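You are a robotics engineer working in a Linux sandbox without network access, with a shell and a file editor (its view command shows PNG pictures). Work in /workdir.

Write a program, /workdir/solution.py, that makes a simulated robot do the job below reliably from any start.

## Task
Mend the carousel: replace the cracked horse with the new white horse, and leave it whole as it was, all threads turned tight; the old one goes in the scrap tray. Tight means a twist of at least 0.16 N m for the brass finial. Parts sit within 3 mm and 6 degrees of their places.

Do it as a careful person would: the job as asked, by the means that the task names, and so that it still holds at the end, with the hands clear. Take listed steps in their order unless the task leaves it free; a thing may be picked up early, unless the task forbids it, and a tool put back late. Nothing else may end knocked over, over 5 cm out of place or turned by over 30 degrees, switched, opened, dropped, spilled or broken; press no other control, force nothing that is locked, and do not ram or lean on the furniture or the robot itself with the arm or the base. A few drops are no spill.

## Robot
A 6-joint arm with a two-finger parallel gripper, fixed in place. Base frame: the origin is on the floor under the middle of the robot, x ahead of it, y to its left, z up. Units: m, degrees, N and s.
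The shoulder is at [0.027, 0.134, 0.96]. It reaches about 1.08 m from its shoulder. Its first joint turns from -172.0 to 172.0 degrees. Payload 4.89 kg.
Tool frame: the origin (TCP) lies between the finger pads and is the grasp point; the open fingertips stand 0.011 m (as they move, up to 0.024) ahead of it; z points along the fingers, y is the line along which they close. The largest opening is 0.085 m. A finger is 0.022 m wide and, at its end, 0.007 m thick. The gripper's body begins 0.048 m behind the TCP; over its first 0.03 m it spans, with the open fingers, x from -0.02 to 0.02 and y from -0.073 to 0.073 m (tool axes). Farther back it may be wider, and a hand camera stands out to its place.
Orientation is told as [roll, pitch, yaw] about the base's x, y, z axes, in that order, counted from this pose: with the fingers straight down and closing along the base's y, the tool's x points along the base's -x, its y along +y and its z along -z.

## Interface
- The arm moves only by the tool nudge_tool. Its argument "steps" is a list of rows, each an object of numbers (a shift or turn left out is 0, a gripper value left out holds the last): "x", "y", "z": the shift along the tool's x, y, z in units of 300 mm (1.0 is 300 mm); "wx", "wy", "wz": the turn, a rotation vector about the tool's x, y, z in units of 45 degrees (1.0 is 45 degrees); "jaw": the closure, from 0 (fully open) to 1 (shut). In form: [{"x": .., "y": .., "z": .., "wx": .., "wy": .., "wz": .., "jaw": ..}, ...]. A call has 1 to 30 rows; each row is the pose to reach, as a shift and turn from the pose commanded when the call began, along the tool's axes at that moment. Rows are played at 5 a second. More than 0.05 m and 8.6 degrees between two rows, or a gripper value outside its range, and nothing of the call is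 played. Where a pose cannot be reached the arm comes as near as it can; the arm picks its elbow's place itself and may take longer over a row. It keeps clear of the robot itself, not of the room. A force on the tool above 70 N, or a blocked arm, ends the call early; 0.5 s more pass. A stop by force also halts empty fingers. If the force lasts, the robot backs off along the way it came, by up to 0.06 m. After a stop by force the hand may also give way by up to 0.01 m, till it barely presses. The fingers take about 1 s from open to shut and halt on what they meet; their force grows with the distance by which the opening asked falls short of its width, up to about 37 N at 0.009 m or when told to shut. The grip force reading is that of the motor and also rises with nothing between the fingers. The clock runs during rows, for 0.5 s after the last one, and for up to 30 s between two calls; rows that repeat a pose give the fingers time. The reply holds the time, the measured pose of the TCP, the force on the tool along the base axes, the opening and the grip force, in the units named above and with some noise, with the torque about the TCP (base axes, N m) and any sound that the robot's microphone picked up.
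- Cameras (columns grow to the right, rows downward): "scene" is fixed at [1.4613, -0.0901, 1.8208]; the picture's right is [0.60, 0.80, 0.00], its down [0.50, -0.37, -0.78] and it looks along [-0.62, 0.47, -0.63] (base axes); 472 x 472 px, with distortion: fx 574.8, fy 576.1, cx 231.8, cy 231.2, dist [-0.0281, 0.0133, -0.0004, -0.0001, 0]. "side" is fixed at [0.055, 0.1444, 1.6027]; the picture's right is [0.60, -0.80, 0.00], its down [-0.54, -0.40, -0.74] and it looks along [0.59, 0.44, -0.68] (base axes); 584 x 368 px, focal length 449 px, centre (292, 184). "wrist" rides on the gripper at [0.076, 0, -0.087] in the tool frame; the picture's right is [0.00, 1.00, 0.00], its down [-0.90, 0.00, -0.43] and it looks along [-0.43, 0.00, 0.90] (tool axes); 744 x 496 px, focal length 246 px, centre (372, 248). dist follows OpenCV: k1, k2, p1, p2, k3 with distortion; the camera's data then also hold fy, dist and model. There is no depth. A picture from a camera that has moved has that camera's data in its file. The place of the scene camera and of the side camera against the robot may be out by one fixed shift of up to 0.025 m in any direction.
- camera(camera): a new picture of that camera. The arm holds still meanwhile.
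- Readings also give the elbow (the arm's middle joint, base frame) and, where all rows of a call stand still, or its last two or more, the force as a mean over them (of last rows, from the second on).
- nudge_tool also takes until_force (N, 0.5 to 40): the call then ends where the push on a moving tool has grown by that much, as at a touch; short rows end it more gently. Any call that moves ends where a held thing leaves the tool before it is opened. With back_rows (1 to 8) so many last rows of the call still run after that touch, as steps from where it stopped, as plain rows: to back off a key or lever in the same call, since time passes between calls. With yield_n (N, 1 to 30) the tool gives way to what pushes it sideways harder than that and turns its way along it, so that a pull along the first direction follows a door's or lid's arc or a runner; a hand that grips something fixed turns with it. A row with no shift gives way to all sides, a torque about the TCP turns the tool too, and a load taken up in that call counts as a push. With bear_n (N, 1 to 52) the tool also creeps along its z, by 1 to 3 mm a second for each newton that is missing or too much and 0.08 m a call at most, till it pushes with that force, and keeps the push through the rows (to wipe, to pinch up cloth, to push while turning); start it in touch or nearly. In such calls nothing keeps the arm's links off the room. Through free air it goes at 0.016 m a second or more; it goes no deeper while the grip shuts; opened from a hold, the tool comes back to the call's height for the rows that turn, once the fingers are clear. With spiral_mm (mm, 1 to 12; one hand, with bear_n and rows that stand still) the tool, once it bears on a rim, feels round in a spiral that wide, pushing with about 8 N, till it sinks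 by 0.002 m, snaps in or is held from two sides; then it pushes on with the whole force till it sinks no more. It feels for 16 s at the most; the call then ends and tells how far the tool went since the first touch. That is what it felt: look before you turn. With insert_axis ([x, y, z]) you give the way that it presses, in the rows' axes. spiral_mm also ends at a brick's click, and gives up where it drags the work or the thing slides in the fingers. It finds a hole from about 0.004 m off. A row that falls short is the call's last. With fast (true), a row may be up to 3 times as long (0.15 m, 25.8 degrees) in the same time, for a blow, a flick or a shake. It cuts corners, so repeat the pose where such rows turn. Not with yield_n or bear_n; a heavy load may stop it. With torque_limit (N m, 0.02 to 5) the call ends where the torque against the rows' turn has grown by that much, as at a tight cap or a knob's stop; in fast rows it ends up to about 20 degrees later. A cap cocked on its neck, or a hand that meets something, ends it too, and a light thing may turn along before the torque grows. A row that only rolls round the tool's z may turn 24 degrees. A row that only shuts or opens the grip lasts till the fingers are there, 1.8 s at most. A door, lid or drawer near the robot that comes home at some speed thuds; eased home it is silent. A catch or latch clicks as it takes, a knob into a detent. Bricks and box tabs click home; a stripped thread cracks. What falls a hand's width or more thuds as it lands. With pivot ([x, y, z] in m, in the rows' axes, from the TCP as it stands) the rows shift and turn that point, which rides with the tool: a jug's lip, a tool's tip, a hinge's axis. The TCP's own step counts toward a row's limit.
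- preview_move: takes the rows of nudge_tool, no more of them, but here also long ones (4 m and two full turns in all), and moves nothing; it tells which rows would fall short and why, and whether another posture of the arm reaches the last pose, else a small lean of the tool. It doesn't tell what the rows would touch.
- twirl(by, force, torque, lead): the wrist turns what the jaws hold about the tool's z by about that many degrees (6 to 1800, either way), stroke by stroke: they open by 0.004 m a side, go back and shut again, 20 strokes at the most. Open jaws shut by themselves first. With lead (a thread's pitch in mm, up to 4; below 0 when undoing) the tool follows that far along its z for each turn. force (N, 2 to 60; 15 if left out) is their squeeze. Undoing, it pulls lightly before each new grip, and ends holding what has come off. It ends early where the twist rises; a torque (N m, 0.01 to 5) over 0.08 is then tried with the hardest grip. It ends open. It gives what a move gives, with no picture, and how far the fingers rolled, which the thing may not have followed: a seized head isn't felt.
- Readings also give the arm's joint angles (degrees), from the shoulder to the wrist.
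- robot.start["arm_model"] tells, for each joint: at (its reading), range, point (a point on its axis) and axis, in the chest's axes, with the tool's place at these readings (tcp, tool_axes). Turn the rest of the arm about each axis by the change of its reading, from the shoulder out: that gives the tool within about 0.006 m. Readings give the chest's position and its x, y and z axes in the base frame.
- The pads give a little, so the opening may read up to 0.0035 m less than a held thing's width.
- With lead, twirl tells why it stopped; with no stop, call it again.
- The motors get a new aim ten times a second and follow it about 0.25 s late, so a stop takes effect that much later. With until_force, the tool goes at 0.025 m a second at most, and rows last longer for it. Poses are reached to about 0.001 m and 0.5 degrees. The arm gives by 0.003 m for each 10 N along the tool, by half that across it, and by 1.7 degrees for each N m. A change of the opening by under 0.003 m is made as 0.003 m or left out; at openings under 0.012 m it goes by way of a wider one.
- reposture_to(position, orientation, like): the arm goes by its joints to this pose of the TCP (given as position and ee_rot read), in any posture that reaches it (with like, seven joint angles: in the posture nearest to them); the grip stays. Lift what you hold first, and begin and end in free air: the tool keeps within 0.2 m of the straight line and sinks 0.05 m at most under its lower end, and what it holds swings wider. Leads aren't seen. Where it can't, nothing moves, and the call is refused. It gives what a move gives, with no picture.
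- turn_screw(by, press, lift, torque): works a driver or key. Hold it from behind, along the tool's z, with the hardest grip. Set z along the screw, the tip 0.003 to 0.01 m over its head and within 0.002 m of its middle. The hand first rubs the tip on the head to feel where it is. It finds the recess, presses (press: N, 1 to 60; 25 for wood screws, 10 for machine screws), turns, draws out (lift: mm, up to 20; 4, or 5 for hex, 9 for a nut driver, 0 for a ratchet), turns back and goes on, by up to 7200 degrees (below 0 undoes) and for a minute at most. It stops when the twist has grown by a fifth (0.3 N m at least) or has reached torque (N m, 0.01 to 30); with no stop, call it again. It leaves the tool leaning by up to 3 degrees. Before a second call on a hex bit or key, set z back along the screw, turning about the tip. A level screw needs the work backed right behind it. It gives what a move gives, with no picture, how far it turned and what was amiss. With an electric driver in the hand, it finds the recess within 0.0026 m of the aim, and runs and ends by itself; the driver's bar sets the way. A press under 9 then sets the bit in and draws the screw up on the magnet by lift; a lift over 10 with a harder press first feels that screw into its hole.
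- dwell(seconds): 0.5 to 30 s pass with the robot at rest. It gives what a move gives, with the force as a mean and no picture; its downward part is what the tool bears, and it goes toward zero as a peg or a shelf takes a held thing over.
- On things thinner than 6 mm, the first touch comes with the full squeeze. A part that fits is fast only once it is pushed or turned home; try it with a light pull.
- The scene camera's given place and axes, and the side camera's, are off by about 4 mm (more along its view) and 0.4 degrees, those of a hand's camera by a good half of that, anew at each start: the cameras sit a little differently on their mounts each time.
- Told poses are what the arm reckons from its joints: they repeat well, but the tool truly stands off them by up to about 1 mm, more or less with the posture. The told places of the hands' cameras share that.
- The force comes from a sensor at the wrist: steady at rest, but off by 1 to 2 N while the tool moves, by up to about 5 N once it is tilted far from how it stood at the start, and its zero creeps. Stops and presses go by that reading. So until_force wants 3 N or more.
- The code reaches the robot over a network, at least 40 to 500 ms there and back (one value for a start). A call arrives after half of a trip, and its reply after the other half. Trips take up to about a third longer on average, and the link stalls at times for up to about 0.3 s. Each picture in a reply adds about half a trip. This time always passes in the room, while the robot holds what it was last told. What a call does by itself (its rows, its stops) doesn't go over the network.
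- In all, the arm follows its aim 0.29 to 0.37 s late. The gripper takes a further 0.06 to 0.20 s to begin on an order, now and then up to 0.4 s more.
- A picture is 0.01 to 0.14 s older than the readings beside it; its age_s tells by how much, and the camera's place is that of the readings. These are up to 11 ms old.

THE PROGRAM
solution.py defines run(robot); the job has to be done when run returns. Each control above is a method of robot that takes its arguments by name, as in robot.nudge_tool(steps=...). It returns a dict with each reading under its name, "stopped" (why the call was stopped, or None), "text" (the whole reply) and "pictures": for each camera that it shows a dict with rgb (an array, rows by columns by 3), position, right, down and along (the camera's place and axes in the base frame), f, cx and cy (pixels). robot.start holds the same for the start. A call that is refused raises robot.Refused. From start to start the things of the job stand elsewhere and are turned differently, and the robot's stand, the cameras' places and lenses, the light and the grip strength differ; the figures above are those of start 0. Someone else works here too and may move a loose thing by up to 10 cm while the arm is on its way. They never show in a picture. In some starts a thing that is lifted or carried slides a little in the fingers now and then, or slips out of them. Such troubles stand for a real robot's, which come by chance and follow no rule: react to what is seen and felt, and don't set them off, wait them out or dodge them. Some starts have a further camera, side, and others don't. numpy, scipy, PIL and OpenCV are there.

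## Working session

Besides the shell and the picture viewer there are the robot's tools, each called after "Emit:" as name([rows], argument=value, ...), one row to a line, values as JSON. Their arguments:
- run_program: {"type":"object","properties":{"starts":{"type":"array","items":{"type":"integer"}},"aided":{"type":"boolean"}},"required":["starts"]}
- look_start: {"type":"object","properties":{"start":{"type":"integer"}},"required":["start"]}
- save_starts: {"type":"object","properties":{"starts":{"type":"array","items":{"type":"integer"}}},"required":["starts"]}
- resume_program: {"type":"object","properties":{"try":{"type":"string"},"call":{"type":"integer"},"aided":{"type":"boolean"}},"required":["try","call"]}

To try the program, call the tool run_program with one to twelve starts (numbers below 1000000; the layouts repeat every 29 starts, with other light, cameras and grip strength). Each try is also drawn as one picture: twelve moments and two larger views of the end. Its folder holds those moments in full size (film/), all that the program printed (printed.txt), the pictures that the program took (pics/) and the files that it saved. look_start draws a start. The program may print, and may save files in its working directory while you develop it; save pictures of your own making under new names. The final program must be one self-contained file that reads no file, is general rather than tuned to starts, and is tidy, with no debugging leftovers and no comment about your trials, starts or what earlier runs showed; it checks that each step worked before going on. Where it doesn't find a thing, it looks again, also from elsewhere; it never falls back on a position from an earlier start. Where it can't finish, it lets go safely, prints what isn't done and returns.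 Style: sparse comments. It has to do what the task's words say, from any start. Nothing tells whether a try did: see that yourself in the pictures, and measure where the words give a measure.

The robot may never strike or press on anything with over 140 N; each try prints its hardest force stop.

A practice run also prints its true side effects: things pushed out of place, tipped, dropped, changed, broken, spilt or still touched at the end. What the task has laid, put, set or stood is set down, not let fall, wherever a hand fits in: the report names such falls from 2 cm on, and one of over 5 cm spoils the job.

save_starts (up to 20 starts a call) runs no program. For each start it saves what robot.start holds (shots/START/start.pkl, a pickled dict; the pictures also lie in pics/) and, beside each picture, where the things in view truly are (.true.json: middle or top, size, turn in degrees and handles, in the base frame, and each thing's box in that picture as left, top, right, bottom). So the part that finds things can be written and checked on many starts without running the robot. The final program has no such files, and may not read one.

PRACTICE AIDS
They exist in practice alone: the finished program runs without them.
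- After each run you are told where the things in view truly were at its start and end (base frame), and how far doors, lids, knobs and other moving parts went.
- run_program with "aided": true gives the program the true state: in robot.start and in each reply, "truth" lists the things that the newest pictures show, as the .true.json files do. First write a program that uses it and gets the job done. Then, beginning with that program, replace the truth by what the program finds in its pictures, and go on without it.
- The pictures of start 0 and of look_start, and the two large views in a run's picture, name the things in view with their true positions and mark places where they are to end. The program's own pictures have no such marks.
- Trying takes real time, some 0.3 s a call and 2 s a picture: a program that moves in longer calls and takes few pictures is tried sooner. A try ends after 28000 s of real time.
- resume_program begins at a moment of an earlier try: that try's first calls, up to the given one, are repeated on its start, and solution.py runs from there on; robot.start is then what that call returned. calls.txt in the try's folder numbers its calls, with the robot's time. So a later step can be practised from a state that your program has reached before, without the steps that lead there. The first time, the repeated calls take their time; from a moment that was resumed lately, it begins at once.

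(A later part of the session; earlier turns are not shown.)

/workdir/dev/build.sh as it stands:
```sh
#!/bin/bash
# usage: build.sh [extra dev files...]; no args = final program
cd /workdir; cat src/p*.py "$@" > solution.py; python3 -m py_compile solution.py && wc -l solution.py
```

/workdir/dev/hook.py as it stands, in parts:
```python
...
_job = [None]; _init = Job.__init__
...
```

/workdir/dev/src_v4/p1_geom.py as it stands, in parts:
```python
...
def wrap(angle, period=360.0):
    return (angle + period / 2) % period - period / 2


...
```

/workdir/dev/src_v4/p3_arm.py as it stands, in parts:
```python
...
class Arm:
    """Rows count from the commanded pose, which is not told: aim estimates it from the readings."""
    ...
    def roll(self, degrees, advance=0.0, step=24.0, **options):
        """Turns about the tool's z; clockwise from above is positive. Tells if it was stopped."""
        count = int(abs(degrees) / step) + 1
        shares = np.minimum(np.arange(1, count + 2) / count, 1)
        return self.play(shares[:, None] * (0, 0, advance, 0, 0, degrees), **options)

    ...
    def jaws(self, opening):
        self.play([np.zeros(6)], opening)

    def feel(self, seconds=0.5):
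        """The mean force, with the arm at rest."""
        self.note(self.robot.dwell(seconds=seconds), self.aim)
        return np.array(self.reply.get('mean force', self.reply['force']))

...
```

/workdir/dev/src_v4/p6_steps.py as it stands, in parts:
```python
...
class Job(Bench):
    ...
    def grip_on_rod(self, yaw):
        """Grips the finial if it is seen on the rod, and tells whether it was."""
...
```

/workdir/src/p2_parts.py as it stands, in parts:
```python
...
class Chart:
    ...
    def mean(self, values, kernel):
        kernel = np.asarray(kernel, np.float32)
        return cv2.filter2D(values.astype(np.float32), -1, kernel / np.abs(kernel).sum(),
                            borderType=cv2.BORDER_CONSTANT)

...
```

Emit:
run_program(starts=[1000,1001,1002,1003,1004,1005,1006,1007,1008,1009])

```text
start 1000: the program ran to its end; ended at 486 s after 242 calls; force stops 0; side effects: none; picture: runs/032_start1000/film.png
truly, at the start (base frame, m): carousel base middle [0.517, 0.594, 0.899], turned 4.0 degrees; white horse middle [0.749, 0.622, 0.855], turned -5.0 degrees; white horse middle [0.567, 0.598, 0.891], turned 94.0 degrees; white horse middle [0.512, 0.644, 0.891], turned -176.0 degrees; white horse middle [0.467, 0.59, 0.891], turned -86.0 degrees; striped canopy middle [0.517, 0.594, 0.961], turned 4.0 degrees; brass finial middle [0.517, 0.594, 1.004], turned 4.0 degrees; cracked horse middle [0.521, 0.544, 0.891], turned 4.0 degrees; scrap tray top [0.305, 0.615, 0.804], turned 0.0 degrees; scrap tray middle [0.305, 0.615, 0.817], turned 0.0 degrees
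truly, at the end (base frame, m): carousel base middle [0.517, 0.594, 0.899], turned 4.0 degrees; white horse middle [0.521, 0.544, 0.891], turned 4.0 degrees; white horse middle [0.567, 0.598, 0.891], turned 94.0 degrees; white horse middle [0.513, 0.644, 0.891], turned -176.0 degrees; white horse middle [0.467, 0.589, 0.891], turned -86.0 degrees; striped canopy middle [0.517, 0.594, 0.961], turned 4.0 degrees; brass finial middle [0.517, 0.594, 1.004], turned 65.0 degrees; cracked horse middle [0.3, 0.608, 0.811], turned -36.0 degrees; scrap tray top [0.305, 0.615, 0.804], turned 0.0 degrees; scrap tray middle [0.305, 0.615, 0.817], turned 0.0 degrees
truly, parts that move: top wrapping sideboard drawer slides from 0 (shut) to 308 (open) mm: 0 at the start, 0 to 0 on the way, 0 at the end; middle wrapping sideboard drawer slides from 0 (shut) to 308 (open) mm: 0 at the start, 0 to 0 on the way, 0 at the end
The carousel is mended.

start 1001: the program ran to its end; ended at 559 s after 267 calls; force stops 0; side effects: none; picture: runs/032_start1001/film.png
truly, at the start (base frame, m): carousel base middle [0.424, 0.555, 0.899], turned 14.0 degrees; white horse middle [0.591, 0.492, 0.855], turned 2.0 degrees; white horse middle [0.472, 0.568, 0.891], turned 104.0 degrees; white horse middle [0.411, 0.603, 0.891], turned -166.0 degrees; white horse middle [0.376, 0.542, 0.891], turned -76.0 degrees; striped canopy middle [0.424, 0.555, 0.961], turned 14.0 degrees; brass finial middle [0.424, 0.555, 1.004], turned 14.0 degrees; cracked horse middle [0.437, 0.507, 0.891], turned 14.0 degrees; scrap tray top [0.205, 0.565, 0.804], turned 0.0 degrees
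truly, at the end (base frame, m): carousel base middle [0.424, 0.555, 0.899], turned 14.0 degrees; white horse middle [0.437, 0.507, 0.891], turned 14.0 degrees; white horse middle [0.472, 0.568, 0.891], turned 104.0 degrees; white horse middle [0.411, 0.603, 0.891], turned -166.0 degrees; white horse middle [0.376, 0.541, 0.891], turned -76.0 degrees; striped canopy middle [0.424, 0.554, 0.961], turned 14.0 degrees; brass finial middle [0.424, 0.555, 1.004], turned 85.0 degrees; cracked horse middle [0.203, 0.556, 0.811], turned -24.0 degrees; scrap tray top [0.205, 0.565, 0.804], turned 0.0 degrees; scrap tray middle [0.205, 0.565, 0.817], turned 0.0 degrees; wooden block middle [0.59, 0.492, 0.808], turned 2.0 degrees
truly, parts that move: top wrapping sideboard drawer slides from 0 (shut) to 308 (open) mm: 0 at the start, 0 to 0 on the way, 0 at the end; middle wrapping sideboard drawer slides from 0 (shut) to 308 (open) mm: 0 at the start, 0 to 0 on the way, 0 at the end
The carousel is mended.

start 1002: the program ran to its end; ended at 628 s after 299 calls; force stops 0; side effects: none; picture: runs/032_start1002/film.png
truly, at the start (base frame, m): carousel base middle [0.617, 0.605, 0.899], turned 4.0 degrees; white horse middle [0.813, 0.544, 0.855], turned -10.0 degrees; white horse middle [0.667, 0.609, 0.891], turned 94.0 degrees; white horse middle [0.613, 0.655, 0.891], turned -176.0 degrees; white horse middle [0.567, 0.601, 0.891], turned -86.0 degrees; striped canopy middle [0.617, 0.605, 0.961], turned 4.0 degrees; brass finial middle [0.617, 0.605, 1.004], turned 4.0 degrees; cracked horse middle [0.621, 0.555, 0.891], turned 4.0 degrees; scrap tray top [0.405, 0.615, 0.804], turned 0.0 degrees
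truly, at the end (base frame, m): carousel base middle [0.617, 0.605, 0.899], turned 3.0 degrees; white horse middle [0.621, 0.555, 0.891], turned 3.0 degrees; white horse middle [0.667, 0.609, 0.891], turned 93.0 degrees; striped canopy middle [0.617, 0.604, 0.961], turned 4.0 degrees; brass finial middle [0.617, 0.605, 1.004], turned 69.0 degrees; cracked horse middle [0.413, 0.62, 0.811], turned 124.0 degrees; scrap tray top [0.405, 0.615, 0.804], turned 0.0 degrees; scrap tray middle [0.405, 0.615, 0.817], turned 0.0 degrees
truly, parts that move: top wrapping sideboard drawer slides from 0 (shut) to 308 (open) mm: 0 at the start, 0 to 0 on the way, 0 at the end
Could not fit the new horse: stopped in row 8: the held thing left the tool; the commanded pose is now the measured one.
Could not fit the new horse: the new horse is not in the fingers.
The carousel is mended.

start 1003: the program ran to its end; ended at 426 s after 244 calls; force stops 0; side effects: none; picture: runs/032_start1003/film.png
truly, at the start (base frame, m): carousel base middle [0.462, 0.596, 0.899], turned -19.0 degrees; white horse middle [0.704, 0.581, 0.855], turned -3.0 degrees; white horse middle [0.509, 0.581, 0.891], turned 71.0 degrees; white horse middle [0.478, 0.644, 0.891], turned 161.0 degrees; white horse middle [0.414, 0.612, 0.891], turned -109.0 degrees; striped canopy middle [0.462, 0.596, 0.961], turned -19.0 degrees; brass finial middle [0.462, 0.596, 1.004], turned -19.0 degrees; cracked horse middle [0.446, 0.549, 0.891], turned -19.0 degrees; scrap tray top [0.255, 0.615, 0.804], turned 0.0 degrees
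truly, at the end (base frame, m): carousel base middle [0.462, 0.596, 0.899], turned -20.0 degrees; white horse middle [0.446, 0.548, 0.891], turned -20.0 degrees; white horse middle [0.509, 0.581, 0.891], turned 70.0 degrees; white horse middle [0.478, 0.644, 0.891], turned 160.0 degrees; white horse middle [0.414, 0.612, 0.891], turned -110.0 degrees; striped canopy middle [0.461, 0.596, 0.961], turned -19.0 degrees; brass finial middle [0.462, 0.596, 1.004], turned 44.0 degrees; cracked horse middle [0.25, 0.606, 0.811], turned -39.0 degrees; scrap tray top [0.254, 0.614, 0.804], turned 0.0 degrees; scrap tray middle [0.254, 0.614, 0.817], turned 0.0 degrees
truly, parts that move: top wrapping sideboard drawer slides from 0 (shut) to 308 (open) mm: 0 at the start, 0 to 0 on the way, 0 at the end; middle wrapping sideboard drawer slides from 0 (shut) to 308 (open) mm: 0 at the start, 0 to 0 on the way, 0 at the end
The carousel is mended.

start 1004: the program ran to its end; ended at 433 s after 242 calls; force stops 0; side effects: none; picture: runs/032_start1004/film.png
truly, at the start (base frame, m): carousel base middle [0.458, 0.594, 0.899], turned 5.0 degrees; white horse middle [0.645, 0.502, 0.855], turned -30.0 degrees; white horse middle [0.508, 0.6, 0.891], turned 95.0 degrees; white horse middle [0.452, 0.644, 0.891], turned -175.0 degrees; white horse middle [0.408, 0.588, 0.891], turned -85.0 degrees; striped canopy middle [0.458, 0.594, 0.961], turned 5.0 degrees; brass finial middle [0.458, 0.594, 1.004], turned 5.0 degrees; cracked horse middle [0.464, 0.544, 0.891], turned 5.0 degrees; scrap tray top [0.255, 0.565, 0.804], turned 0.0 degrees; scrap tray middle [0.255, 0.565, 0.817], turned 0.0 degrees
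truly, at the end (base frame, m): carousel base middle [0.458, 0.594, 0.899], turned 5.0 degrees; white horse middle [0.464, 0.545, 0.891], turned 5.0 degrees; white horse middle [0.508, 0.6, 0.891], turned 95.0 degrees; white horse middle [0.453, 0.644, 0.891], turned -175.0 degrees; striped canopy middle [0.459, 0.594, 0.961], turned 5.0 degrees; brass finial middle [0.458, 0.594, 1.004], turned 70.0 degrees; cracked horse middle [0.249, 0.56, 0.811], turned -33.0 degrees; scrap tray top [0.255, 0.565, 0.804], turned 0.0 degrees; scrap tray middle [0.255, 0.565, 0.817], turned 0.0 degrees; wooden block middle [0.644, 0.503, 0.808], turned -30.0 degrees
truly, parts that move: top wrapping sideboard drawer slides from 0 (shut) to 308 (open) mm: 0 at the start, 0 to 0 on the way, 0 at the end; middle wrapping sideboard drawer slides from 0 (shut) to 308 (open) mm: 0 at the start, 0 to 0 on the way, 0 at the end
The carousel is mended.

start 1005: the program ran to its end; ended at 471 s after 235 calls; force stops 0; side effects: none; picture: runs/032_start1005/film.png
truly, at the start (base frame, m): carousel base middle [0.622, 0.593, 0.899], turned -30.0 degrees; white horse middle [0.858, 0.476, 0.855], turned -5.0 degrees; white horse middle [0.666, 0.569, 0.891], turned 60.0 degrees; white horse middle [0.578, 0.617, 0.891], turned -120.0 degrees; striped canopy middle [0.622, 0.593, 0.961], turned -30.0 degrees; brass finial middle [0.622, 0.593, 1.004], turned -30.0 degrees; cracked horse middle [0.598, 0.549, 0.891], turned -30.0 degrees; scrap tray top [0.405, 0.515, 0.804], turned 0.0 degrees
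truly, at the end (base frame, m): carousel base middle [0.622, 0.593, 0.899], turned -30.0 degrees; white horse middle [0.598, 0.549, 0.891], turned -31.0 degrees; white horse middle [0.666, 0.569, 0.891], turned 60.0 degrees; striped canopy middle [0.622, 0.593, 0.961], turned -30.0 degrees; brass finial middle [0.622, 0.593, 1.004], turned 33.0 degrees; cracked horse middle [0.403, 0.509, 0.811], turned -29.0 degrees; scrap tray top [0.405, 0.514, 0.804], turned 0.0 degrees; scrap tray middle [0.405, 0.514, 0.817], turned 0.0 degrees
truly, parts that move: top wrapping sideboard drawer slides from 0 (shut) to 308 (open) mm: 0 at the start, 0 to 0 on the way, 0 at the end; middle wrapping sideboard drawer slides from 0 (shut) to 308 (open) mm: 0 at the start, 0 to 0 on the way, 0 at the end
The carousel is mended.

start 1006: the program ran to its end; ended at 436 s after 253 calls; force stops 0; side effects: none; picture: runs/032_start1006/film.png
truly, at the start (base frame, m): carousel base middle [0.395, 0.759, 0.899], turned 7.0 degrees; white horse middle [0.612, 0.623, 0.855], turned 0.0 degrees; white horse middle [0.445, 0.766, 0.891], turned 97.0 degrees; white horse middle [0.388, 0.808, 0.891], turned -173.0 degrees; white horse middle [0.346, 0.752, 0.891], turned -83.0 degrees; striped canopy middle [0.395, 0.759, 0.961], turned 7.0 degrees; brass finial middle [0.395, 0.759, 1.004], turned 7.0 degrees; cracked horse middle [0.402, 0.709, 0.891], turned 7.0 degrees; scrap tray top [0.205, 0.665, 0.804], turned 0.0 degrees
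truly, at the end (base frame, m): carousel base middle [0.395, 0.759, 0.899], turned 7.0 degrees; white horse middle [0.402, 0.709, 0.891], turned 7.0 degrees; white horse middle [0.445, 0.766, 0.891], turned 97.0 degrees; white horse middle [0.388, 0.808, 0.891], turned -173.0 degrees; white horse middle [0.346, 0.751, 0.891], turned -83.0 degrees; striped canopy middle [0.396, 0.758, 0.961], turned 7.0 degrees; brass finial middle [0.395, 0.759, 1.004], turned 108.0 degrees; cracked horse middle [0.197, 0.662, 0.811], turned -91.0 degrees; scrap tray top [0.205, 0.665, 0.804], turned 0.0 degrees; scrap tray middle [0.205, 0.665, 0.817], turned 0.0 degrees; wooden block middle [0.611, 0.623, 0.808], turned 0.0 degrees
truly, parts that move: top wrapping sideboard drawer slides from 0 (shut) to 308 (open) mm: 0 at the start, 0 to 0 on the way, 0 at the end; middle wrapping sideboard drawer slides from 0 (shut) to 308 (open) mm: 0 at the start, 0 to 0 on the way, 0 at the end
The carousel is mended.

start 1007: the program ran to its end; ended at 439 s after 236 calls; force stops 0; side effects: none; picture: runs/032_start1007/film.png
truly, at the start (base frame, m): carousel base middle [0.514, 0.625, 0.899], turned 42.0 degrees; white horse middle [0.742, 0.531, 0.855], turned -29.0 degrees; white horse middle [0.55, 0.66, 0.891], turned 132.0 degrees; white horse middle [0.479, 0.662, 0.891], turned -138.0 degrees; white horse middle [0.477, 0.591, 0.891], turned -48.0 degrees; striped canopy middle [0.514, 0.625, 0.961], turned 42.0 degrees; brass finial middle [0.514, 0.625, 1.004], turned 42.0 degrees; cracked horse middle [0.548, 0.589, 0.891], turned 42.0 degrees; scrap tray top [0.305, 0.565, 0.804], turned 0.0 degrees
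truly, at the end (base frame, m): carousel base middle [0.514, 0.625, 0.899], turned 42.0 degrees; white horse middle [0.548, 0.588, 0.891], turned 42.0 degrees; white horse middle [0.55, 0.659, 0.891], turned 132.0 degrees; white horse middle [0.479, 0.661, 0.891], turned -138.0 degrees; white horse middle [0.477, 0.591, 0.891], turned -48.0 degrees; striped canopy middle [0.513, 0.624, 0.961], turned 42.0 degrees; brass finial middle [0.514, 0.625, 1.004], turned 82.0 degrees; cracked horse middle [0.304, 0.556, 0.811], turned -17.0 degrees; scrap tray top [0.305, 0.565, 0.804], turned 0.0 degrees; scrap tray middle [0.305, 0.565, 0.817], turned 0.0 degrees
truly, parts that move: top wrapping sideboard drawer slides from 0 (shut) to 308 (open) mm: 0 at the start, 0 to 0 on the way, 0 at the end; middle wrapping sideboard drawer slides from 0 (shut) to 308 (open) mm: 0 at the start, 0 to 0 on the way, 0 at the end
The carousel is mended.

start 1008: the program ran to its end; ended at 479 s after 248 calls; force stops 0; side effects: none; picture: runs/032_start1008/film.png
truly, at the start (base frame, m): carousel base middle [0.614, 0.634, 0.899], turned -37.0 degrees; white horse middle [0.81, 0.533, 0.855], turned 18.0 degrees; white horse middle [0.654, 0.604, 0.891], turned 53.0 degrees; white horse middle [0.643, 0.674, 0.891], turned 143.0 degrees; white horse middle [0.573, 0.663, 0.891], turned -127.0 degrees; striped canopy middle [0.614, 0.634, 0.961], turned -37.0 degrees; brass finial middle [0.614, 0.634, 1.004], turned -37.0 degrees; cracked horse middle [0.584, 0.593, 0.891], turned -37.0 degrees; scrap tray top [0.405, 0.565, 0.804], turned 0.0 degrees
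truly, at the end (base frame, m): carousel base middle [0.614, 0.634, 0.899], turned -37.0 degrees; white horse middle [0.585, 0.593, 0.891], turned -38.0 degrees; white horse middle [0.654, 0.604, 0.891], turned 53.0 degrees; white horse middle [0.644, 0.674, 0.891], turned 143.0 degrees; white horse middle [0.574, 0.663, 0.891], turned -127.0 degrees; striped canopy middle [0.614, 0.633, 0.961], turned -38.0 degrees; brass finial middle [0.614, 0.634, 1.004], turned 26.0 degrees; cracked horse middle [0.4, 0.557, 0.811], turned -32.0 degrees; scrap tray top [0.405, 0.565, 0.804], turned 0.0 degrees; scrap tray middle [0.405, 0.565, 0.817], turned 0.0 degrees
truly, parts that move: top wrapping sideboard drawer slides from 0 (shut) to 308 (open) mm: 0 at the start, 0 to 0 on the way, 0 at the end; middle wrapping sideboard drawer slides from 0 (shut) to 308 (open) mm: 0 at the start, 0 to 0 on the way, 0 at the end
The carousel is mended.

start 1009: the program ran to its end; ended at 440 s after 237 calls; force stops 0; side effects: none; picture: runs/032_start1009/film.png
truly, at the start (base frame, m): carousel base middle [0.561, 0.657, 0.899], turned -5.0 degrees; white horse middle [0.697, 0.507, 0.855], turned -10.0 degrees; white horse middle [0.61, 0.654, 0.891], turned 85.0 degrees; striped canopy middle [0.561, 0.657, 0.961], turned -5.0 degrees; brass finial middle [0.561, 0.657, 1.004], turned -5.0 degrees; cracked horse middle [0.557, 0.607, 0.891], turned -5.0 degrees; scrap tray top [0.355, 0.565, 0.804], turned 0.0 degrees
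truly, at the end (base frame, m): carousel base middle [0.561, 0.657, 0.899], turned -5.0 degrees; white horse middle [0.557, 0.607, 0.891], turned -5.0 degrees; white horse middle [0.611, 0.654, 0.891], turned 85.0 degrees; striped canopy middle [0.561, 0.656, 0.961], turned -5.0 degrees; brass finial middle [0.561, 0.657, 1.004], turned 13.0 degrees; cracked horse middle [0.353, 0.558, 0.811], turned -23.0 degrees; scrap tray top [0.355, 0.565, 0.804], turned 0.0 degrees; scrap tray middle [0.355, 0.565, 0.817], turned 0.0 degrees; wooden block middle [0.696, 0.507, 0.808], turned -10.0 degrees
truly, parts that move: top wrapping sideboard drawer slides from 0 (shut) to 308 (open) mm: 0 at the start, 0 to 0 on the way, 0 at the end; middle wrapping sideboard drawer slides from 0 (shut) to 308 (open) mm: 0 at the start, 0 to 0 on the way, 0 at the end
The carousel is mended.
```

View /workdir/runs/032_start1002/film.png

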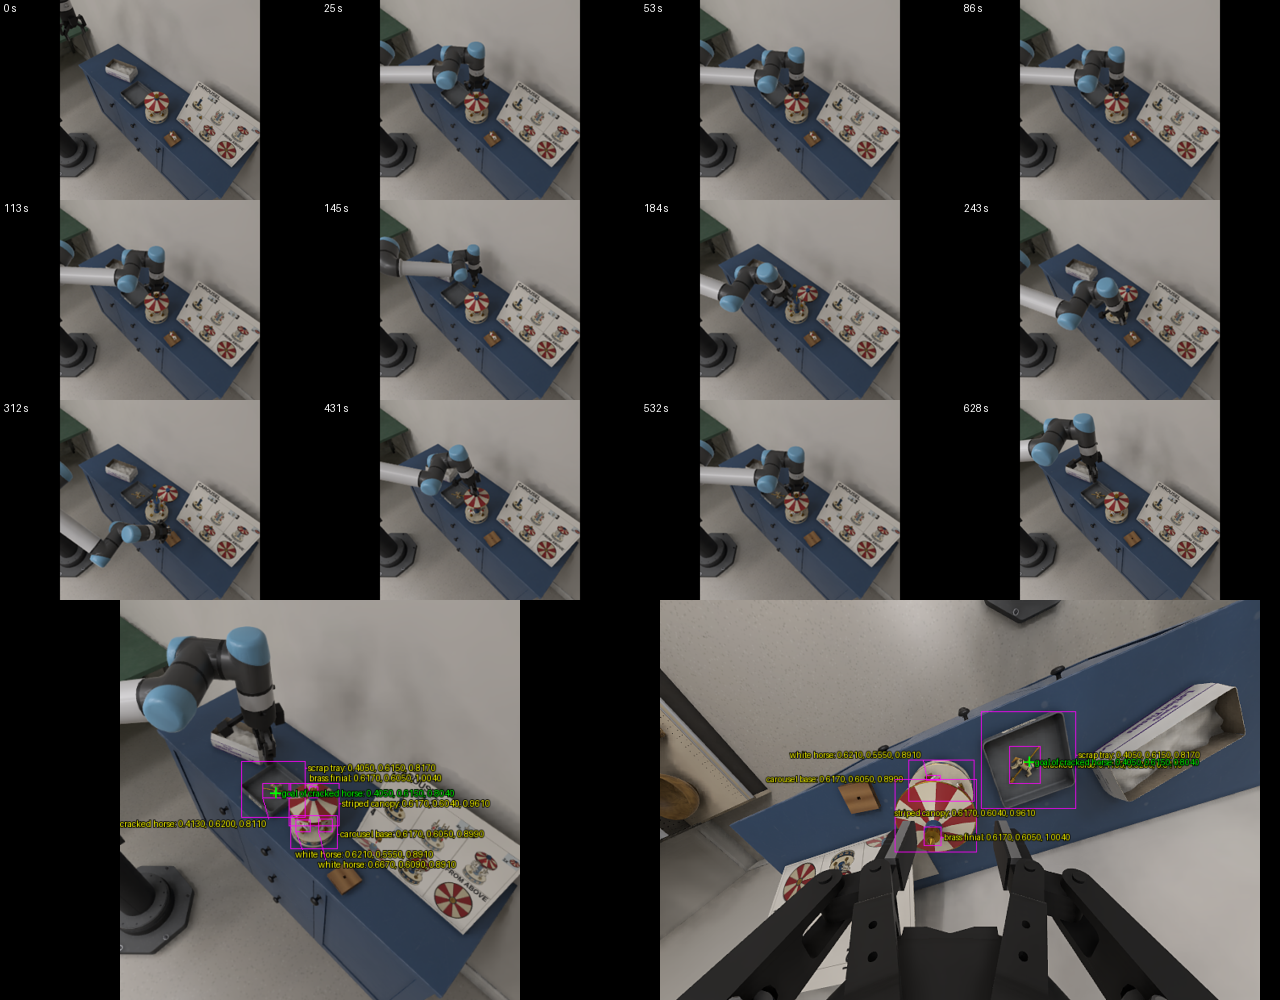

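```bash
cd /workdir && cp solution.py dev/final_032.py; ls runs/032_start1002 runs/032_start1002/film; for d in runs/032_start*; do echo $d; grep -n -i "twirl" $d/calls.txt | cut -c1-260; done; tail -5 runs/032_start1002/calls.txt | cut -c1-200
```

```text
runs/032_start1002:
calls.txt
film
film.png
pics
printed.txt
solution.py

runs/032_start1002/film:
00_0s.png
01_25s.png
02_53s.png
03_86s.png
04_113s.png
05_145s.png
06_184s.png
07_243s.png
08_312s.png
09_431s.png
10_532s.png
11_628s.png
runs/032_start1000
239:239 479.7 s twirl
runs/032_start1001
264:264 552.4 s twirl
runs/032_start1002
296:296 621.7 s twirl
runs/032_start1003
241:241 420.9 s twirl
runs/032_start1004
239:239 427.8 s twirl
runs/032_start1005
232:232 465.0 s twirl
runs/032_start1006
250:250 430.5 s twirl
runs/032_start1007
233:233 433.6 s twirl
runs/032_start1008
245:245 473.7 s twirl
runs/032_start1009
234:234 433.9 s twirl
295 607.4 s nudge_tool
296 621.7 s twirl
297 623.3 s nudge_tool
298 624.8 s nudge_tool
299 627.8 s nudge_tool
```

```bash
cd /workdir && cat > dev/probe_tight.py <<'E'


def run(robot):
    arm = Arm(robot)
    def yaw():
        t = robot.camera(camera='scene').get('truth') or []
        return [(x.get('yaw'), x.get('centre')) for x in t if x['name'] == 'brass finial']
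    print('start', robot.start['text'][-400:].replace('\n', ' | '))
    print('finial', yaw())
    arm.jaws(0.0); arm.feel(1.0)
    zero = arm.reply['torque'][2]
    print('gripped', arm.width, arm.reply['grasp_force'], zero, yaw())
    for k in range(10):
        arm.robot.nudge_tool(steps=[{'wz': 0.4 / 45}, {'wz': 0.4 / 45}])
        r = robot.dwell(seconds=0.5)
        print(k, r['ee_rot'][2], 'twist %.3f' % (r['torque'][2] - zero), yaw())
        if abs(r['torque'][2] - zero) > 0.26:
            break
    arm.jaws(0.04)
E
dev/build.sh dev/probe_tight.py
```

```text
1952 solution.py
```

Emit:
resume_program(try="032_start1000", call=239, aided=true)

```text
start 1000: the program ran to its end; ended at 514 s after 35 calls; force stops 0; side effects: none; picture: runs/033_start1000/film.png
truly, at the start (base frame, m): carousel base middle [0.517, 0.594, 0.899], turned 4.0 degrees; white horse middle [0.749, 0.622, 0.855], turned -5.0 degrees; white horse middle [0.567, 0.598, 0.891], turned 94.0 degrees; white horse middle [0.512, 0.644, 0.891], turned -176.0 degrees; white horse middle [0.467, 0.59, 0.891], turned -86.0 degrees; striped canopy middle [0.517, 0.594, 0.961], turned 4.0 degrees; brass finial middle [0.517, 0.594, 1.004], turned 4.0 degrees; cracked horse middle [0.521, 0.544, 0.891], turned 4.0 degrees; scrap tray top [0.305, 0.615, 0.804], turned 0.0 degrees; scrap tray middle [0.305, 0.615, 0.817], turned 0.0 degrees
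truly, at the end (base frame, m): carousel base middle [0.517, 0.594, 0.899], turned 4.0 degrees; white horse middle [0.521, 0.544, 0.891], turned 4.0 degrees; white horse middle [0.567, 0.598, 0.891], turned 94.0 degrees; white horse middle [0.513, 0.644, 0.891], turned -176.0 degrees; white horse middle [0.467, 0.59, 0.891], turned -86.0 degrees; striped canopy middle [0.517, 0.594, 0.961], turned 4.0 degrees; brass finial middle [0.517, 0.594, 1.004], turned 63.0 degrees; cracked horse middle [0.3, 0.608, 0.811], turned -36.0 degrees; scrap tray top [0.305, 0.615, 0.804], turned 0.0 degrees; scrap tray middle [0.305, 0.615, 0.817], turned 0.0 degrees; wooden block middle [0.749, 0.622, 0.808], turned -5.0 degrees; leaflet middle [0.842, 0.775, 0.933], turned 0.0 degrees; top wrapping sideboard drawer middle [0.4, 0.624, 0.63], slid to 0.0 (shut 0.0, open 0.308)
truly, parts that move: top wrapping sideboard drawer slides from 0 (shut) to 308 (open) mm: 0 at the start, 0 to 0 on the way, 0 at the end; middle wrapping sideboard drawer slides from 0 (shut) to 308 (open) mm: 0 at the start, 0 to 0 on the way, 0 at the end
start  | force: [0.8, -1.0, 0.3] | mean force: [0.88, -0.89, 0.36] | torque: [0.15, 0.13, -0.01] | width: 0.038 | grasp_force: 0.0 | joint angles: [42.1, 35.7, 0.0, 61.5, 97.2, 89.8, -37.4] | elbow: [0.239, 0.1709, 1.305] | chest position: [-0.0001, -0.0001, 0.9599] | chest axes: [[1.0, 0.0, 0.0], [0.0, 1.0, 0.0], [0.0, 0.0, 1.0]] | fingers rolled: 8.0 | strokes: 2 | stopped: the twist at the wrist rose to the torque asked for
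finial [(65.0, [0.517, 0.594, 1.004])]
gripped 0.0244 33.0 -0.03 [(65.0, [0.517, 0.594, 1.004])]
0 79.2 twist 0.180 [(65.0, [0.517, 0.594, 1.004])]
1 78.9 twist 0.160 [(64.0, [0.517, 0.594, 1.004])]
2 78.6 twist 0.150 [(64.0, [0.517, 0.594, 1.004])]
3 78.2 twist 0.190 [(64.0, [0.517, 0.594, 1.004])]
4 77.8 twist 0.230 [(64.0, [0.517, 0.594, 1.004])]
5 77.5 twist 0.250 [(64.0, [0.517, 0.594, 1.004])]
6 77.1 twist 0.150 [(63.0, [0.517, 0.594, 1.004])]
7 76.7 twist 0.190 [(63.0, [0.517, 0.594, 1.004])]
8 76.3 twist 0.190 [(63.0, [0.517, 0.594, 1.004])]
9 75.9 twist 0.250 [(63.0, [0.517, 0.594, 1.004])]
```

```bash
cd /workdir && cp dev/final_032.py solution.py; ls dev | head -100 | tr '\n' ' '; echo; grep -h "twirl" runs/031_start*/printed.txt | cut -c1-260; echo; grep -h -B9 "twirl" runs/031_start*/printed.txt | grep "screw_on.roll" | cut -c1-220 | head -30; grep -l -i "crack" runs/*/printed.txt | head -0; grep -h -i "strip\|sound" runs/*/printed.txt | grep -v "striped" | cut -c1-200 | sort | uniq | head
```

```text
D.json base.py bench.py build.sh cam.py collect.py data.py drops.py e1.py e2.py e3.py e4.py e5.py e6.py e7.py e8.py ed.py ev.sh final_032.py find.py h52.py h52b.py hard.py hard2.py hook.py horse.py inhand.py inhand2.py inject.py jumps.py lib.py lint.py m1.png m2.png m3.png m3.py mkplan.sh models.py mont.py mount0.npy moves.py near.py o.png o1.txt o2.txt only_survey.py p2.tmp plan.py probe_tight.py reach.py rect.py shape.py shape2.py shove.py show.py src_v1 src_v2 src_v3 src_v4 st.py st.sh summ.py t1.py t10.py t11.py t12.py t13.py t14.py t15.py t16.py t17.py t18.py t2.py t3.py t4.py t5.py t6.py t7.py t8.py t9.py t_tilt.py track.py 
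  #231 457.2 screw_on.twirl [0.5168, 0.5942, 1.0148] [0.0, 0.1, 80.1] F[-0.06, -0.07, 0.03] T0.00 w0.0380 g0 q6 -38 the twist at the wrist rose to the torque asked for ['fingers rolled: 0.0', 'strokes: 2']
  #224 475.1 screw_on.twirl [0.4248, 0.5551, 1.0145] [-0.2, -0.1, 69.9] F[0.33, 0.11, -0.27] T0.01 w0.0381 g0 q6 -25 the twist at the wrist rose to the torque asked for ['fingers rolled: 9.0', 'strokes: 2']
  #246 456.3 screw_on.twirl [0.4619, 0.5965, 1.0145] [0.0, -0.1, 68.0] F[0.2, -0.17, -0.01] T0.01 w0.0376 g0 q6 -23 the twist at the wrist rose to the torque asked for ['fingers rolled: 19.0', 'strokes: 2']
  #229 432.4 screw_on.twirl [0.4584, 0.594, 1.0146] [0.0, -0.1, 79.4] F[0.72, 0.2, -0.08] T-0.03 w0.0381 g0 q6 -34 the twist at the wrist rose to the torque asked for ['fingers rolled: 8.0', 'strokes: 2']
  #253 504.5 screw_on.twirl [0.6219, 0.5939, 1.0152] [0.1, 0.3, 79.7] F[0.45, -0.67, -0.33] T0.01 w0.0376 g0 q6 -42 the twist at the wrist rose to the torque asked for ['fingers rolled: 8.0', 'strokes: 2']
  #268 479.1 screw_on.twirl [0.5128, 0.6259, 1.0152] [0.1, 0.1, 67.8] F[0.18, -0.02, -0.29] T-0.01 w0.0387 g0 q6 -24 the twist at the wrist rose to the torque asked for ['fingers rolled: 16.0', 'strokes: 2']
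  #268 500.0 screw_on.twirl [0.5166, 0.5971, 1.0152] [-0.2, 0.0, 82.7] F[-0.34, 0.6, -0.32] T0.01 w0.0376 g0 q6 -40 the twist at the wrist rose to the torque asked for ['fingers rolled: 1.0', 'strokes: 2']
  #258 505.0 screw_on.twirl [0.4679, 0.6729, 1.0151] [-0.1, 0.0, 82.3] F[0.43, -0.67, -0.7] T-0.01 w0.0381 g0 q6 -33 the twist at the wrist rose to the torque asked for ['fingers rolled: 1.0', 'strokes: 2']
  #260 545.8 screw_on.twirl [0.4642, 0.6333, 1.0147] [0.0, -0.1, 73.6] F[-0.12, 0.13, 0.68] T0.02 w0.0376 g0 q6 -26 the twist at the wrist rose to the torque asked for ['fingers rolled: 9.0', 'strokes: 2']
  #235 449.2 screw_on.twirl [0.5371, 0.5053, 1.0152] [0.1, -0.1, 83.0] F[-0.76, 0.09, -0.31] T0.00 w0.0380 g0 q6 -48 the twist at the wrist rose to the torque asked for ['fingers rolled: 0.0', 'strokes: 2']

  #226 439.9 screw_on.roll [0.5172, 0.5942, 1.0148] [-0.1, 0.1, 38.2] F[0.2, 0.0, 0.2] T-0.14 w0.0244 g12 q6 4 stopped in row 21: the torque grew by the amount asked 
  #219 456.7 screw_on.roll [0.4247, 0.555, 1.0146] [-0.3, -0.2, 49.0] F[0.4, 0.4, 0.0] T-0.12 w0.0245 g12 q6 -4 stopped in row 20: the torque grew by the amount asked 
  #241 439.0 screw_on.roll [0.4617, 0.5962, 1.0142] [0.1, 0.0, 47.8] F[0.3, 0.2, 0.6] T-0.07 w0.0247 g18 q6 -2 stopped in row 19: the torque grew by the amount asked 
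  #224 415.4 screw_on.roll [0.4583, 0.594, 1.0146] [0.0, -0.1, 34.1] F[1.0, 0.4, 0.2] T-0.12 w0.0245 g11 q6 11 stopped in row 21: the torque grew by the amount asked 
  #247 485.1 screw_on.roll [0.6221, 0.5937, 1.015] [0.0, -0.2, 33.1] F[0.6, 1.7, -0.9] T-0.12 w0.0243 g15 q6 4 stopped in row 21: the torque grew by the amount asked 
  #260 458.1 screw_on.roll [0.5128, 0.626, 1.0149] [0.0, 0.1, 46.2] F[-0.4, -0.6, -0.4] T-0.10 w0.0244 g11 q6 -2 stopped in row 20: the torque grew by the amount asked 
  #262 482.3 screw_on.roll [0.5171, 0.5981, 1.0154] [0.1, 0.3, 32.1] F[0.7, 0.8, -0.2] T-0.14 w0.0243 g13 q6 10 stopped in row 22: the torque grew by the amount asked 
  #250 484.1 screw_on.roll [0.4679, 0.6729, 1.0152] [-0.2, 0.0, 36.4] F[0.7, -1.1, -0.3] T-0.12 w0.0244 g11 q6 13 stopped in row 22: the torque grew by the amount asked 
  #255 527.4 screw_on.roll [0.4642, 0.6333, 1.0148] [0.0, -0.1, 45.1] F[-0.3, 0.8, 0.6] T-0.03 w0.0251 g12 q6 2 stopped in row 21: the torque grew by the amount asked 
  #230 432.3 screw_on.roll [0.5372, 0.5051, 1.015] [0.2, -0.1, 36.7] F[-0.1, 0.5, -0.2] T-0.12 w0.0244 g10 q6 -1 stopped in row 20: the torque grew by the amount asked 
```

```bash
cd /workdir && sed -n 228,242p runs/032_start1000/calls.txt; cat > dev/probe_tight.py <<'E'


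def run(robot):
    def yaw():
        t = robot.camera(camera='scene').get('truth') or []
        return [x.get('yaw') for n in ('brass finial', 'carousel base') for x in t if x['name'] == n]
    def twist(n=8):
        rs = [robot.dwell(seconds=0.5) for _ in range(n)]
        t = [r['torque'][2] for r in rs]
        return np.mean(t), np.std(t), rs[-1]
    zero, sd, r = twist(20)
    print('keys', list(r.keys()))
    print('open', zero, sd, yaw())
    robot.nudge_tool(steps=[{'jaw': 1.0}])
    t, sd, r = twist()
    print('gripped', r['width'], r['grasp_force'], t - zero, sd, yaw())
    for k in range(22):
        step = 0.15 if k < 8 else 1.0
        robot.nudge_tool(steps=[{'wz': step / 45}, {'wz': step / 45}])
        t, sd, r = twist()
        print(k, r['ee_rot'][2], 'twist %.3f sd %.3f' % (t - zero, sd), yaw(), r.get('sound'), r['stopped'])
    robot.nudge_tool(steps=[{'jaw': 0.5}])
    print('open', twist(20)[:2])
E
dev/build.sh dev/probe_tight.py
```

```text
228 448.1 s nudge_tool
229 451.2 s nudge_tool
230 451.5 s camera
231 453.1 s nudge_tool
232 459.1 s nudge_tool
233 460.5 s nudge_tool
234 462.4 s nudge_tool
235 462.7 s camera
236 464.1 s nudge_tool
237 465.4 s nudge_tool
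238 466.9 s nudge_tool
239 479.7 s twirl
240 481.2 s nudge_tool
241 482.7 s nudge_tool
242 485.6 s nudge_tool
1956 solution.py
```

Emit:
resume_program(try="032_start1000", call=239, aided=true)

```text
start 1000: the program ran to its end; ended at 795 s after 272 calls; force stops 0; side effects: none; picture: runs/034_start1000/film.png
truly, at the start (base frame, m): carousel base middle [0.517, 0.594, 0.899], turned 4.0 degrees; white horse middle [0.749, 0.622, 0.855], turned -5.0 degrees; white horse middle [0.567, 0.598, 0.891], turned 94.0 degrees; white horse middle [0.512, 0.644, 0.891], turned -176.0 degrees; white horse middle [0.467, 0.59, 0.891], turned -86.0 degrees; striped canopy middle [0.517, 0.594, 0.961], turned 4.0 degrees; brass finial middle [0.517, 0.594, 1.004], turned 4.0 degrees; cracked horse middle [0.521, 0.544, 0.891], turned 4.0 degrees; scrap tray top [0.305, 0.615, 0.804], turned 0.0 degrees; scrap tray middle [0.305, 0.615, 0.817], turned 0.0 degrees
truly, at the end (base frame, m): carousel base middle [0.517, 0.594, 0.899], turned 3.0 degrees; white horse middle [0.52, 0.544, 0.891], turned 3.0 degrees; white horse middle [0.567, 0.597, 0.891], turned 93.0 degrees; white horse middle [0.513, 0.644, 0.891], turned -177.0 degrees; white horse middle [0.467, 0.59, 0.891], turned -87.0 degrees; striped canopy middle [0.517, 0.594, 0.961], turned 3.0 degrees; brass finial middle [0.517, 0.594, 1.004], turned 56.0 degrees; cracked horse middle [0.3, 0.608, 0.811], turned -36.0 degrees; scrap tray top [0.305, 0.615, 0.804], turned 0.0 degrees; scrap tray middle [0.305, 0.615, 0.817], turned 0.0 degrees; wooden block middle [0.749, 0.622, 0.808], turned -5.0 degrees; leaflet middle [0.842, 0.775, 0.933], turned 0.0 degrees; top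 wrapping sideboard drawer middle [0.4, 0.624, 0.63], slid to 0.0 (shut 0.0, open 0.308)
truly, parts that move: top wrapping sideboard drawer slides from 0 (shut) to 308 (open) mm: 0 at the start, 0 to 0 on the way, 0 at the end
keys ['stopped', 'text', 'time', 'position', 'ee_rot', 'force', 'mean force', 'torque', 'width', 'grasp_force', 'joint angles', 'elbow', 'chest position', 'chest axes', 'truth', 'pictures']
open -0.006 0.004898979485566357 [65.0, 4.0]
gripped 0.0244 32.8 0.0072499999999999995 0.026190408549696204 [65.0, 4.0]
0 79.5 twist 0.021 sd 0.015 [65.0, 4.0] None None
1 79.1 twist 0.065 sd 0.029 [65.0, 4.0] None None
2 79.0 twist 0.001 sd 0.022 [65.0, 4.0] None None
3 79.1 twist 0.001 sd 0.014 [65.0, 4.0] None None
4 78.6 twist 0.087 sd 0.032 [64.0, 4.0] None None
5 78.6 twist 0.012 sd 0.017 [64.0, 4.0] None None
6 78.6 twist 0.030 sd 0.019 [64.0, 4.0] None None
7 78.2 twist 0.071 sd 0.032 [64.0, 4.0] None None
8 77.3 twist 0.084 sd 0.052 [64.0, 4.0] None None
9 76.4 twist 0.088 sd 0.050 [63.0, 3.0] None None
10 75.4 twist 0.112 sd 0.047 [63.0, 3.0] None None
11 74.5 twist 0.109 sd 0.056 [62.0, 3.0] None None
12 73.5 twist 0.112 sd 0.049 [62.0, 3.0] None None
13 72.5 twist 0.120 sd 0.063 [61.0, 3.0] None None
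14 71.4 twist 0.144 sd 0.068 [60.0, 3.0] None None
15 70.6 twist 0.125 sd 0.055 [59.0, 3.0] None None
16 69.3 twist 0.139 sd 0.060 [59.0, 3.0] None None
17 68.5 twist 0.127 sd 0.043 [58.0, 3.0] None None
18 67.6 twist 0.127 sd 0.044 [57.0, 3.0] None None
19 66.6 twist 0.164 sd 0.064 [57.0, 3.0] None None
20 65.5 twist 0.136 sd 0.052 [56.0, 3.0] None None
21 64.4 twist 0.104 sd 0.068 [56.0, 3.0] None None
open (np.float64(-0.021500000000000002), np.float64(0.004769696007084728))
```

```bash
cd /workdir && cat > dev/probe_tight.py <<'E'


def run(robot):
    def yaw():
        t = robot.camera(camera='scene').get('truth') or []
        return [x.get('yaw') for n in ('brass finial', 'carousel base') for x in t if x['name'] == n]
    robot.nudge_tool(steps=[{'jaw': 0.6}])
    zero = robot.dwell(seconds=0.5)['torque'][2]
    r = robot.nudge_tool(steps=[{'jaw': 1.0}])
    print('gripped', r['ee_rot'], r['width'], r['grasp_force'], zero, yaw())
    r = robot.nudge_tool(steps=[{'wz': a / 45} for a in (20, 40, 60, 80, 100, 100)])
    print(r['ee_rot'][2], 'twist %.2f' % (r['torque'][2] - zero), yaw())
    for k in range(34):
        r = robot.nudge_tool(steps=[{'wz': a / 45} for a in (2, 4)])
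        print(r['ee_rot'][2], 'twist %.2f' % (r['torque'][2] - zero), yaw(), [l for l in r['text'].split('\n') if 'sound' in l or 'crack' in l.replace('cracked', '')], r['stopped'] or '')
    robot.nudge_tool(steps=[{'jaw': 0.5}])
E
dev/build.sh dev/probe_tight.py
```

```text
1949 solution.py
```

Emit:
resume_program(try="032_start1000", call=231, aided=true)

```text
start 1000: the program ran to its end; ended at 520 s after 75 calls; force stops 0; side effects: none; picture: runs/035_start1000/film.png
truly, at the start (base frame, m): carousel base middle [0.517, 0.594, 0.899], turned 4.0 degrees; white horse middle [0.749, 0.622, 0.855], turned -5.0 degrees; white horse middle [0.567, 0.598, 0.891], turned 94.0 degrees; white horse middle [0.512, 0.644, 0.891], turned -176.0 degrees; white horse middle [0.467, 0.59, 0.891], turned -86.0 degrees; striped canopy middle [0.517, 0.594, 0.961], turned 4.0 degrees; brass finial middle [0.517, 0.594, 1.004], turned 4.0 degrees; cracked horse middle [0.521, 0.544, 0.891], turned 4.0 degrees; scrap tray top [0.305, 0.615, 0.804], turned 0.0 degrees; scrap tray middle [0.305, 0.615, 0.817], turned 0.0 degrees
truly, at the end (base frame, m): carousel base middle [0.516, 0.593, 0.899], turned 3.0 degrees; white horse middle [0.519, 0.543, 0.891], turned 3.0 degrees; white horse middle [0.566, 0.597, 0.891], turned 93.0 degrees; white horse middle [0.513, 0.643, 0.891], turned -177.0 degrees; white horse middle [0.466, 0.59, 0.891], turned -87.0 degrees; striped canopy middle [0.516, 0.593, 0.961], turned 3.0 degrees; brass finial middle [0.516, 0.593, 1.004], turned 62.0 degrees; cracked horse middle [0.3, 0.608, 0.811], turned -36.0 degrees; scrap tray top [0.305, 0.615, 0.804], turned 0.0 degrees; scrap tray middle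 [0.305, 0.615, 0.817], turned 0.0 degrees; wooden block middle [0.749, 0.622, 0.808], turned -5.0 degrees; leaflet middle [0.842, 0.775, 0.933], turned 0.0 degrees; top wrapping sideboard drawer middle [0.4, 0.624, 0.63], slid to 0.0 (shut 0.0, open 0.308)
truly, parts that move: top wrapping sideboard drawer slides from 0 (shut) to 308 (open) mm: 0 at the start, 0 to 0 on the way, 0 at the end; middle wrapping sideboard drawer slides from 0 (shut) to 308 (open) mm: 0 at the start, 0 to 0 on the way, 0 at the end
gripped [0.1, -0.1, -157.8] 0.0252 32.9 0.0 [-105.0, 4.0]
102.0 twist 0.03 [155.0, 4.0]
98.1 twist 0.02 [151.0, 4.0] [] 
93.9 twist 0.02 [147.0, 4.0] [] 
89.9 twist 0.01 [143.0, 4.0] [] 
86.0 twist 0.00 [139.0, 4.0] [] 
82.4 twist -0.01 [135.0, 4.0] [] 
78.1 twist 0.02 [131.0, 4.0] [] 
74.2 twist 0.01 [127.0, 4.0] [] 
70.3 twist 0.02 [123.0, 4.0] [] 
66.4 twist 0.02 [119.0, 4.0] [] 
62.5 twist 0.02 [115.0, 4.0] [] 
58.1 twist 0.00 [111.0, 4.0] [] 
54.3 twist 0.01 [107.0, 4.0] [] 
50.4 twist 0.00 [103.0, 4.0] [] 
46.5 twist 0.02 [99.0, 4.0] [] 
42.2 twist 0.02 [95.0, 4.0] [] 
38.5 twist 0.03 [91.0, 4.0] [] 
34.3 twist 0.06 [86.0, 4.0] [] 
30.5 twist 0.10 [82.0, 3.0] [] 
26.3 twist 0.14 [78.0, 3.0] [] 
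22.5 twist 0.17 [75.0, 3.0] [] 
18.7 twist 0.22 [71.0, 3.0] [] 
14.8 twist 0.30 [67.0, 3.0] [] 
10.9 twist 0.22 [67.0, 3.0] [] 
6.7 twist 0.22 [66.0, 3.0] [] 
2.4 twist 0.16 [66.0, 3.0] [] 
-1.6 twist 0.09 [66.0, 3.0] [] 
-5.7 twist 0.05 [66.0, 3.0] [] 
-9.4 twist 0.23 [66.0, 3.0] [] 
-13.2 twist 0.34 [65.0, 3.0] [] 
-17.1 twist 0.40 [63.0, 3.0] [] 
-21.1 twist 0.30 [62.0, 3.0] [] 
-25.3 twist 0.23 [62.0, 3.0] [] 
-29.5 twist 0.12 [62.0, 3.0] [] 
-33.5 twist 0.12 [62.0, 3.0] []
```

```bash
cd /workdir && cat > dev/probe_end.py <<'E'


_run_job = run
def run(robot):
    _run_job(robot)
    job = _job[0]; arm = job.arm
    def yaw():
        t = robot.camera(camera='wrist').get('truth') or []
        g = lambda n: [x.get('yaw') for x in t if x['name'] == n]
        return (g('brass finial') or [np.nan])[0] - (g('striped canopy') or [np.nan])[0]
    import io, contextlib
    with contextlib.redirect_stdout(io.StringIO()):
        job.threaded = True
        job.grip_on_rod(job.room.facing)
        end = yaw()
        arm.roll(-50, step=10.0)
        zero = arm.reply['torque'][2]
        arm.roll(9, step=10.0)
        zero = (zero + arm.reply['torque'][2]) / 2
        curve = []
        for k in range(14):
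            r = robot.nudge_tool(steps=[{'wz': a / 45} for a in (2, 4)])
            curve.append((wrap(end - yaw()), round(r['torque'][2] - zero, 2)))
            if curve[-1][0] >= 0 or curve[-1][1] > 0.3: break
        robot.nudge_tool(steps=[{'jaw': 0.5}])
    c = np.array([p for p in curve if p[1] > 0.045])
    print('TIGHT %.2f' % (np.polyfit(c[:, 0], c[:, 1], 1)[1] if len(c) > 1 else -1), [(int(a), b) for a, b in curve if b > 0.03])
E
dev/build.sh dev/hook.py dev/probe_end.py; sed -n 80,100p dev/hook.py
```

```text
2042 solution.py
        _run(robot)
    finally:
        print('CPU %.0f' % (_time.process_time() - t0)); print(' ' * 2600 + '.')
```

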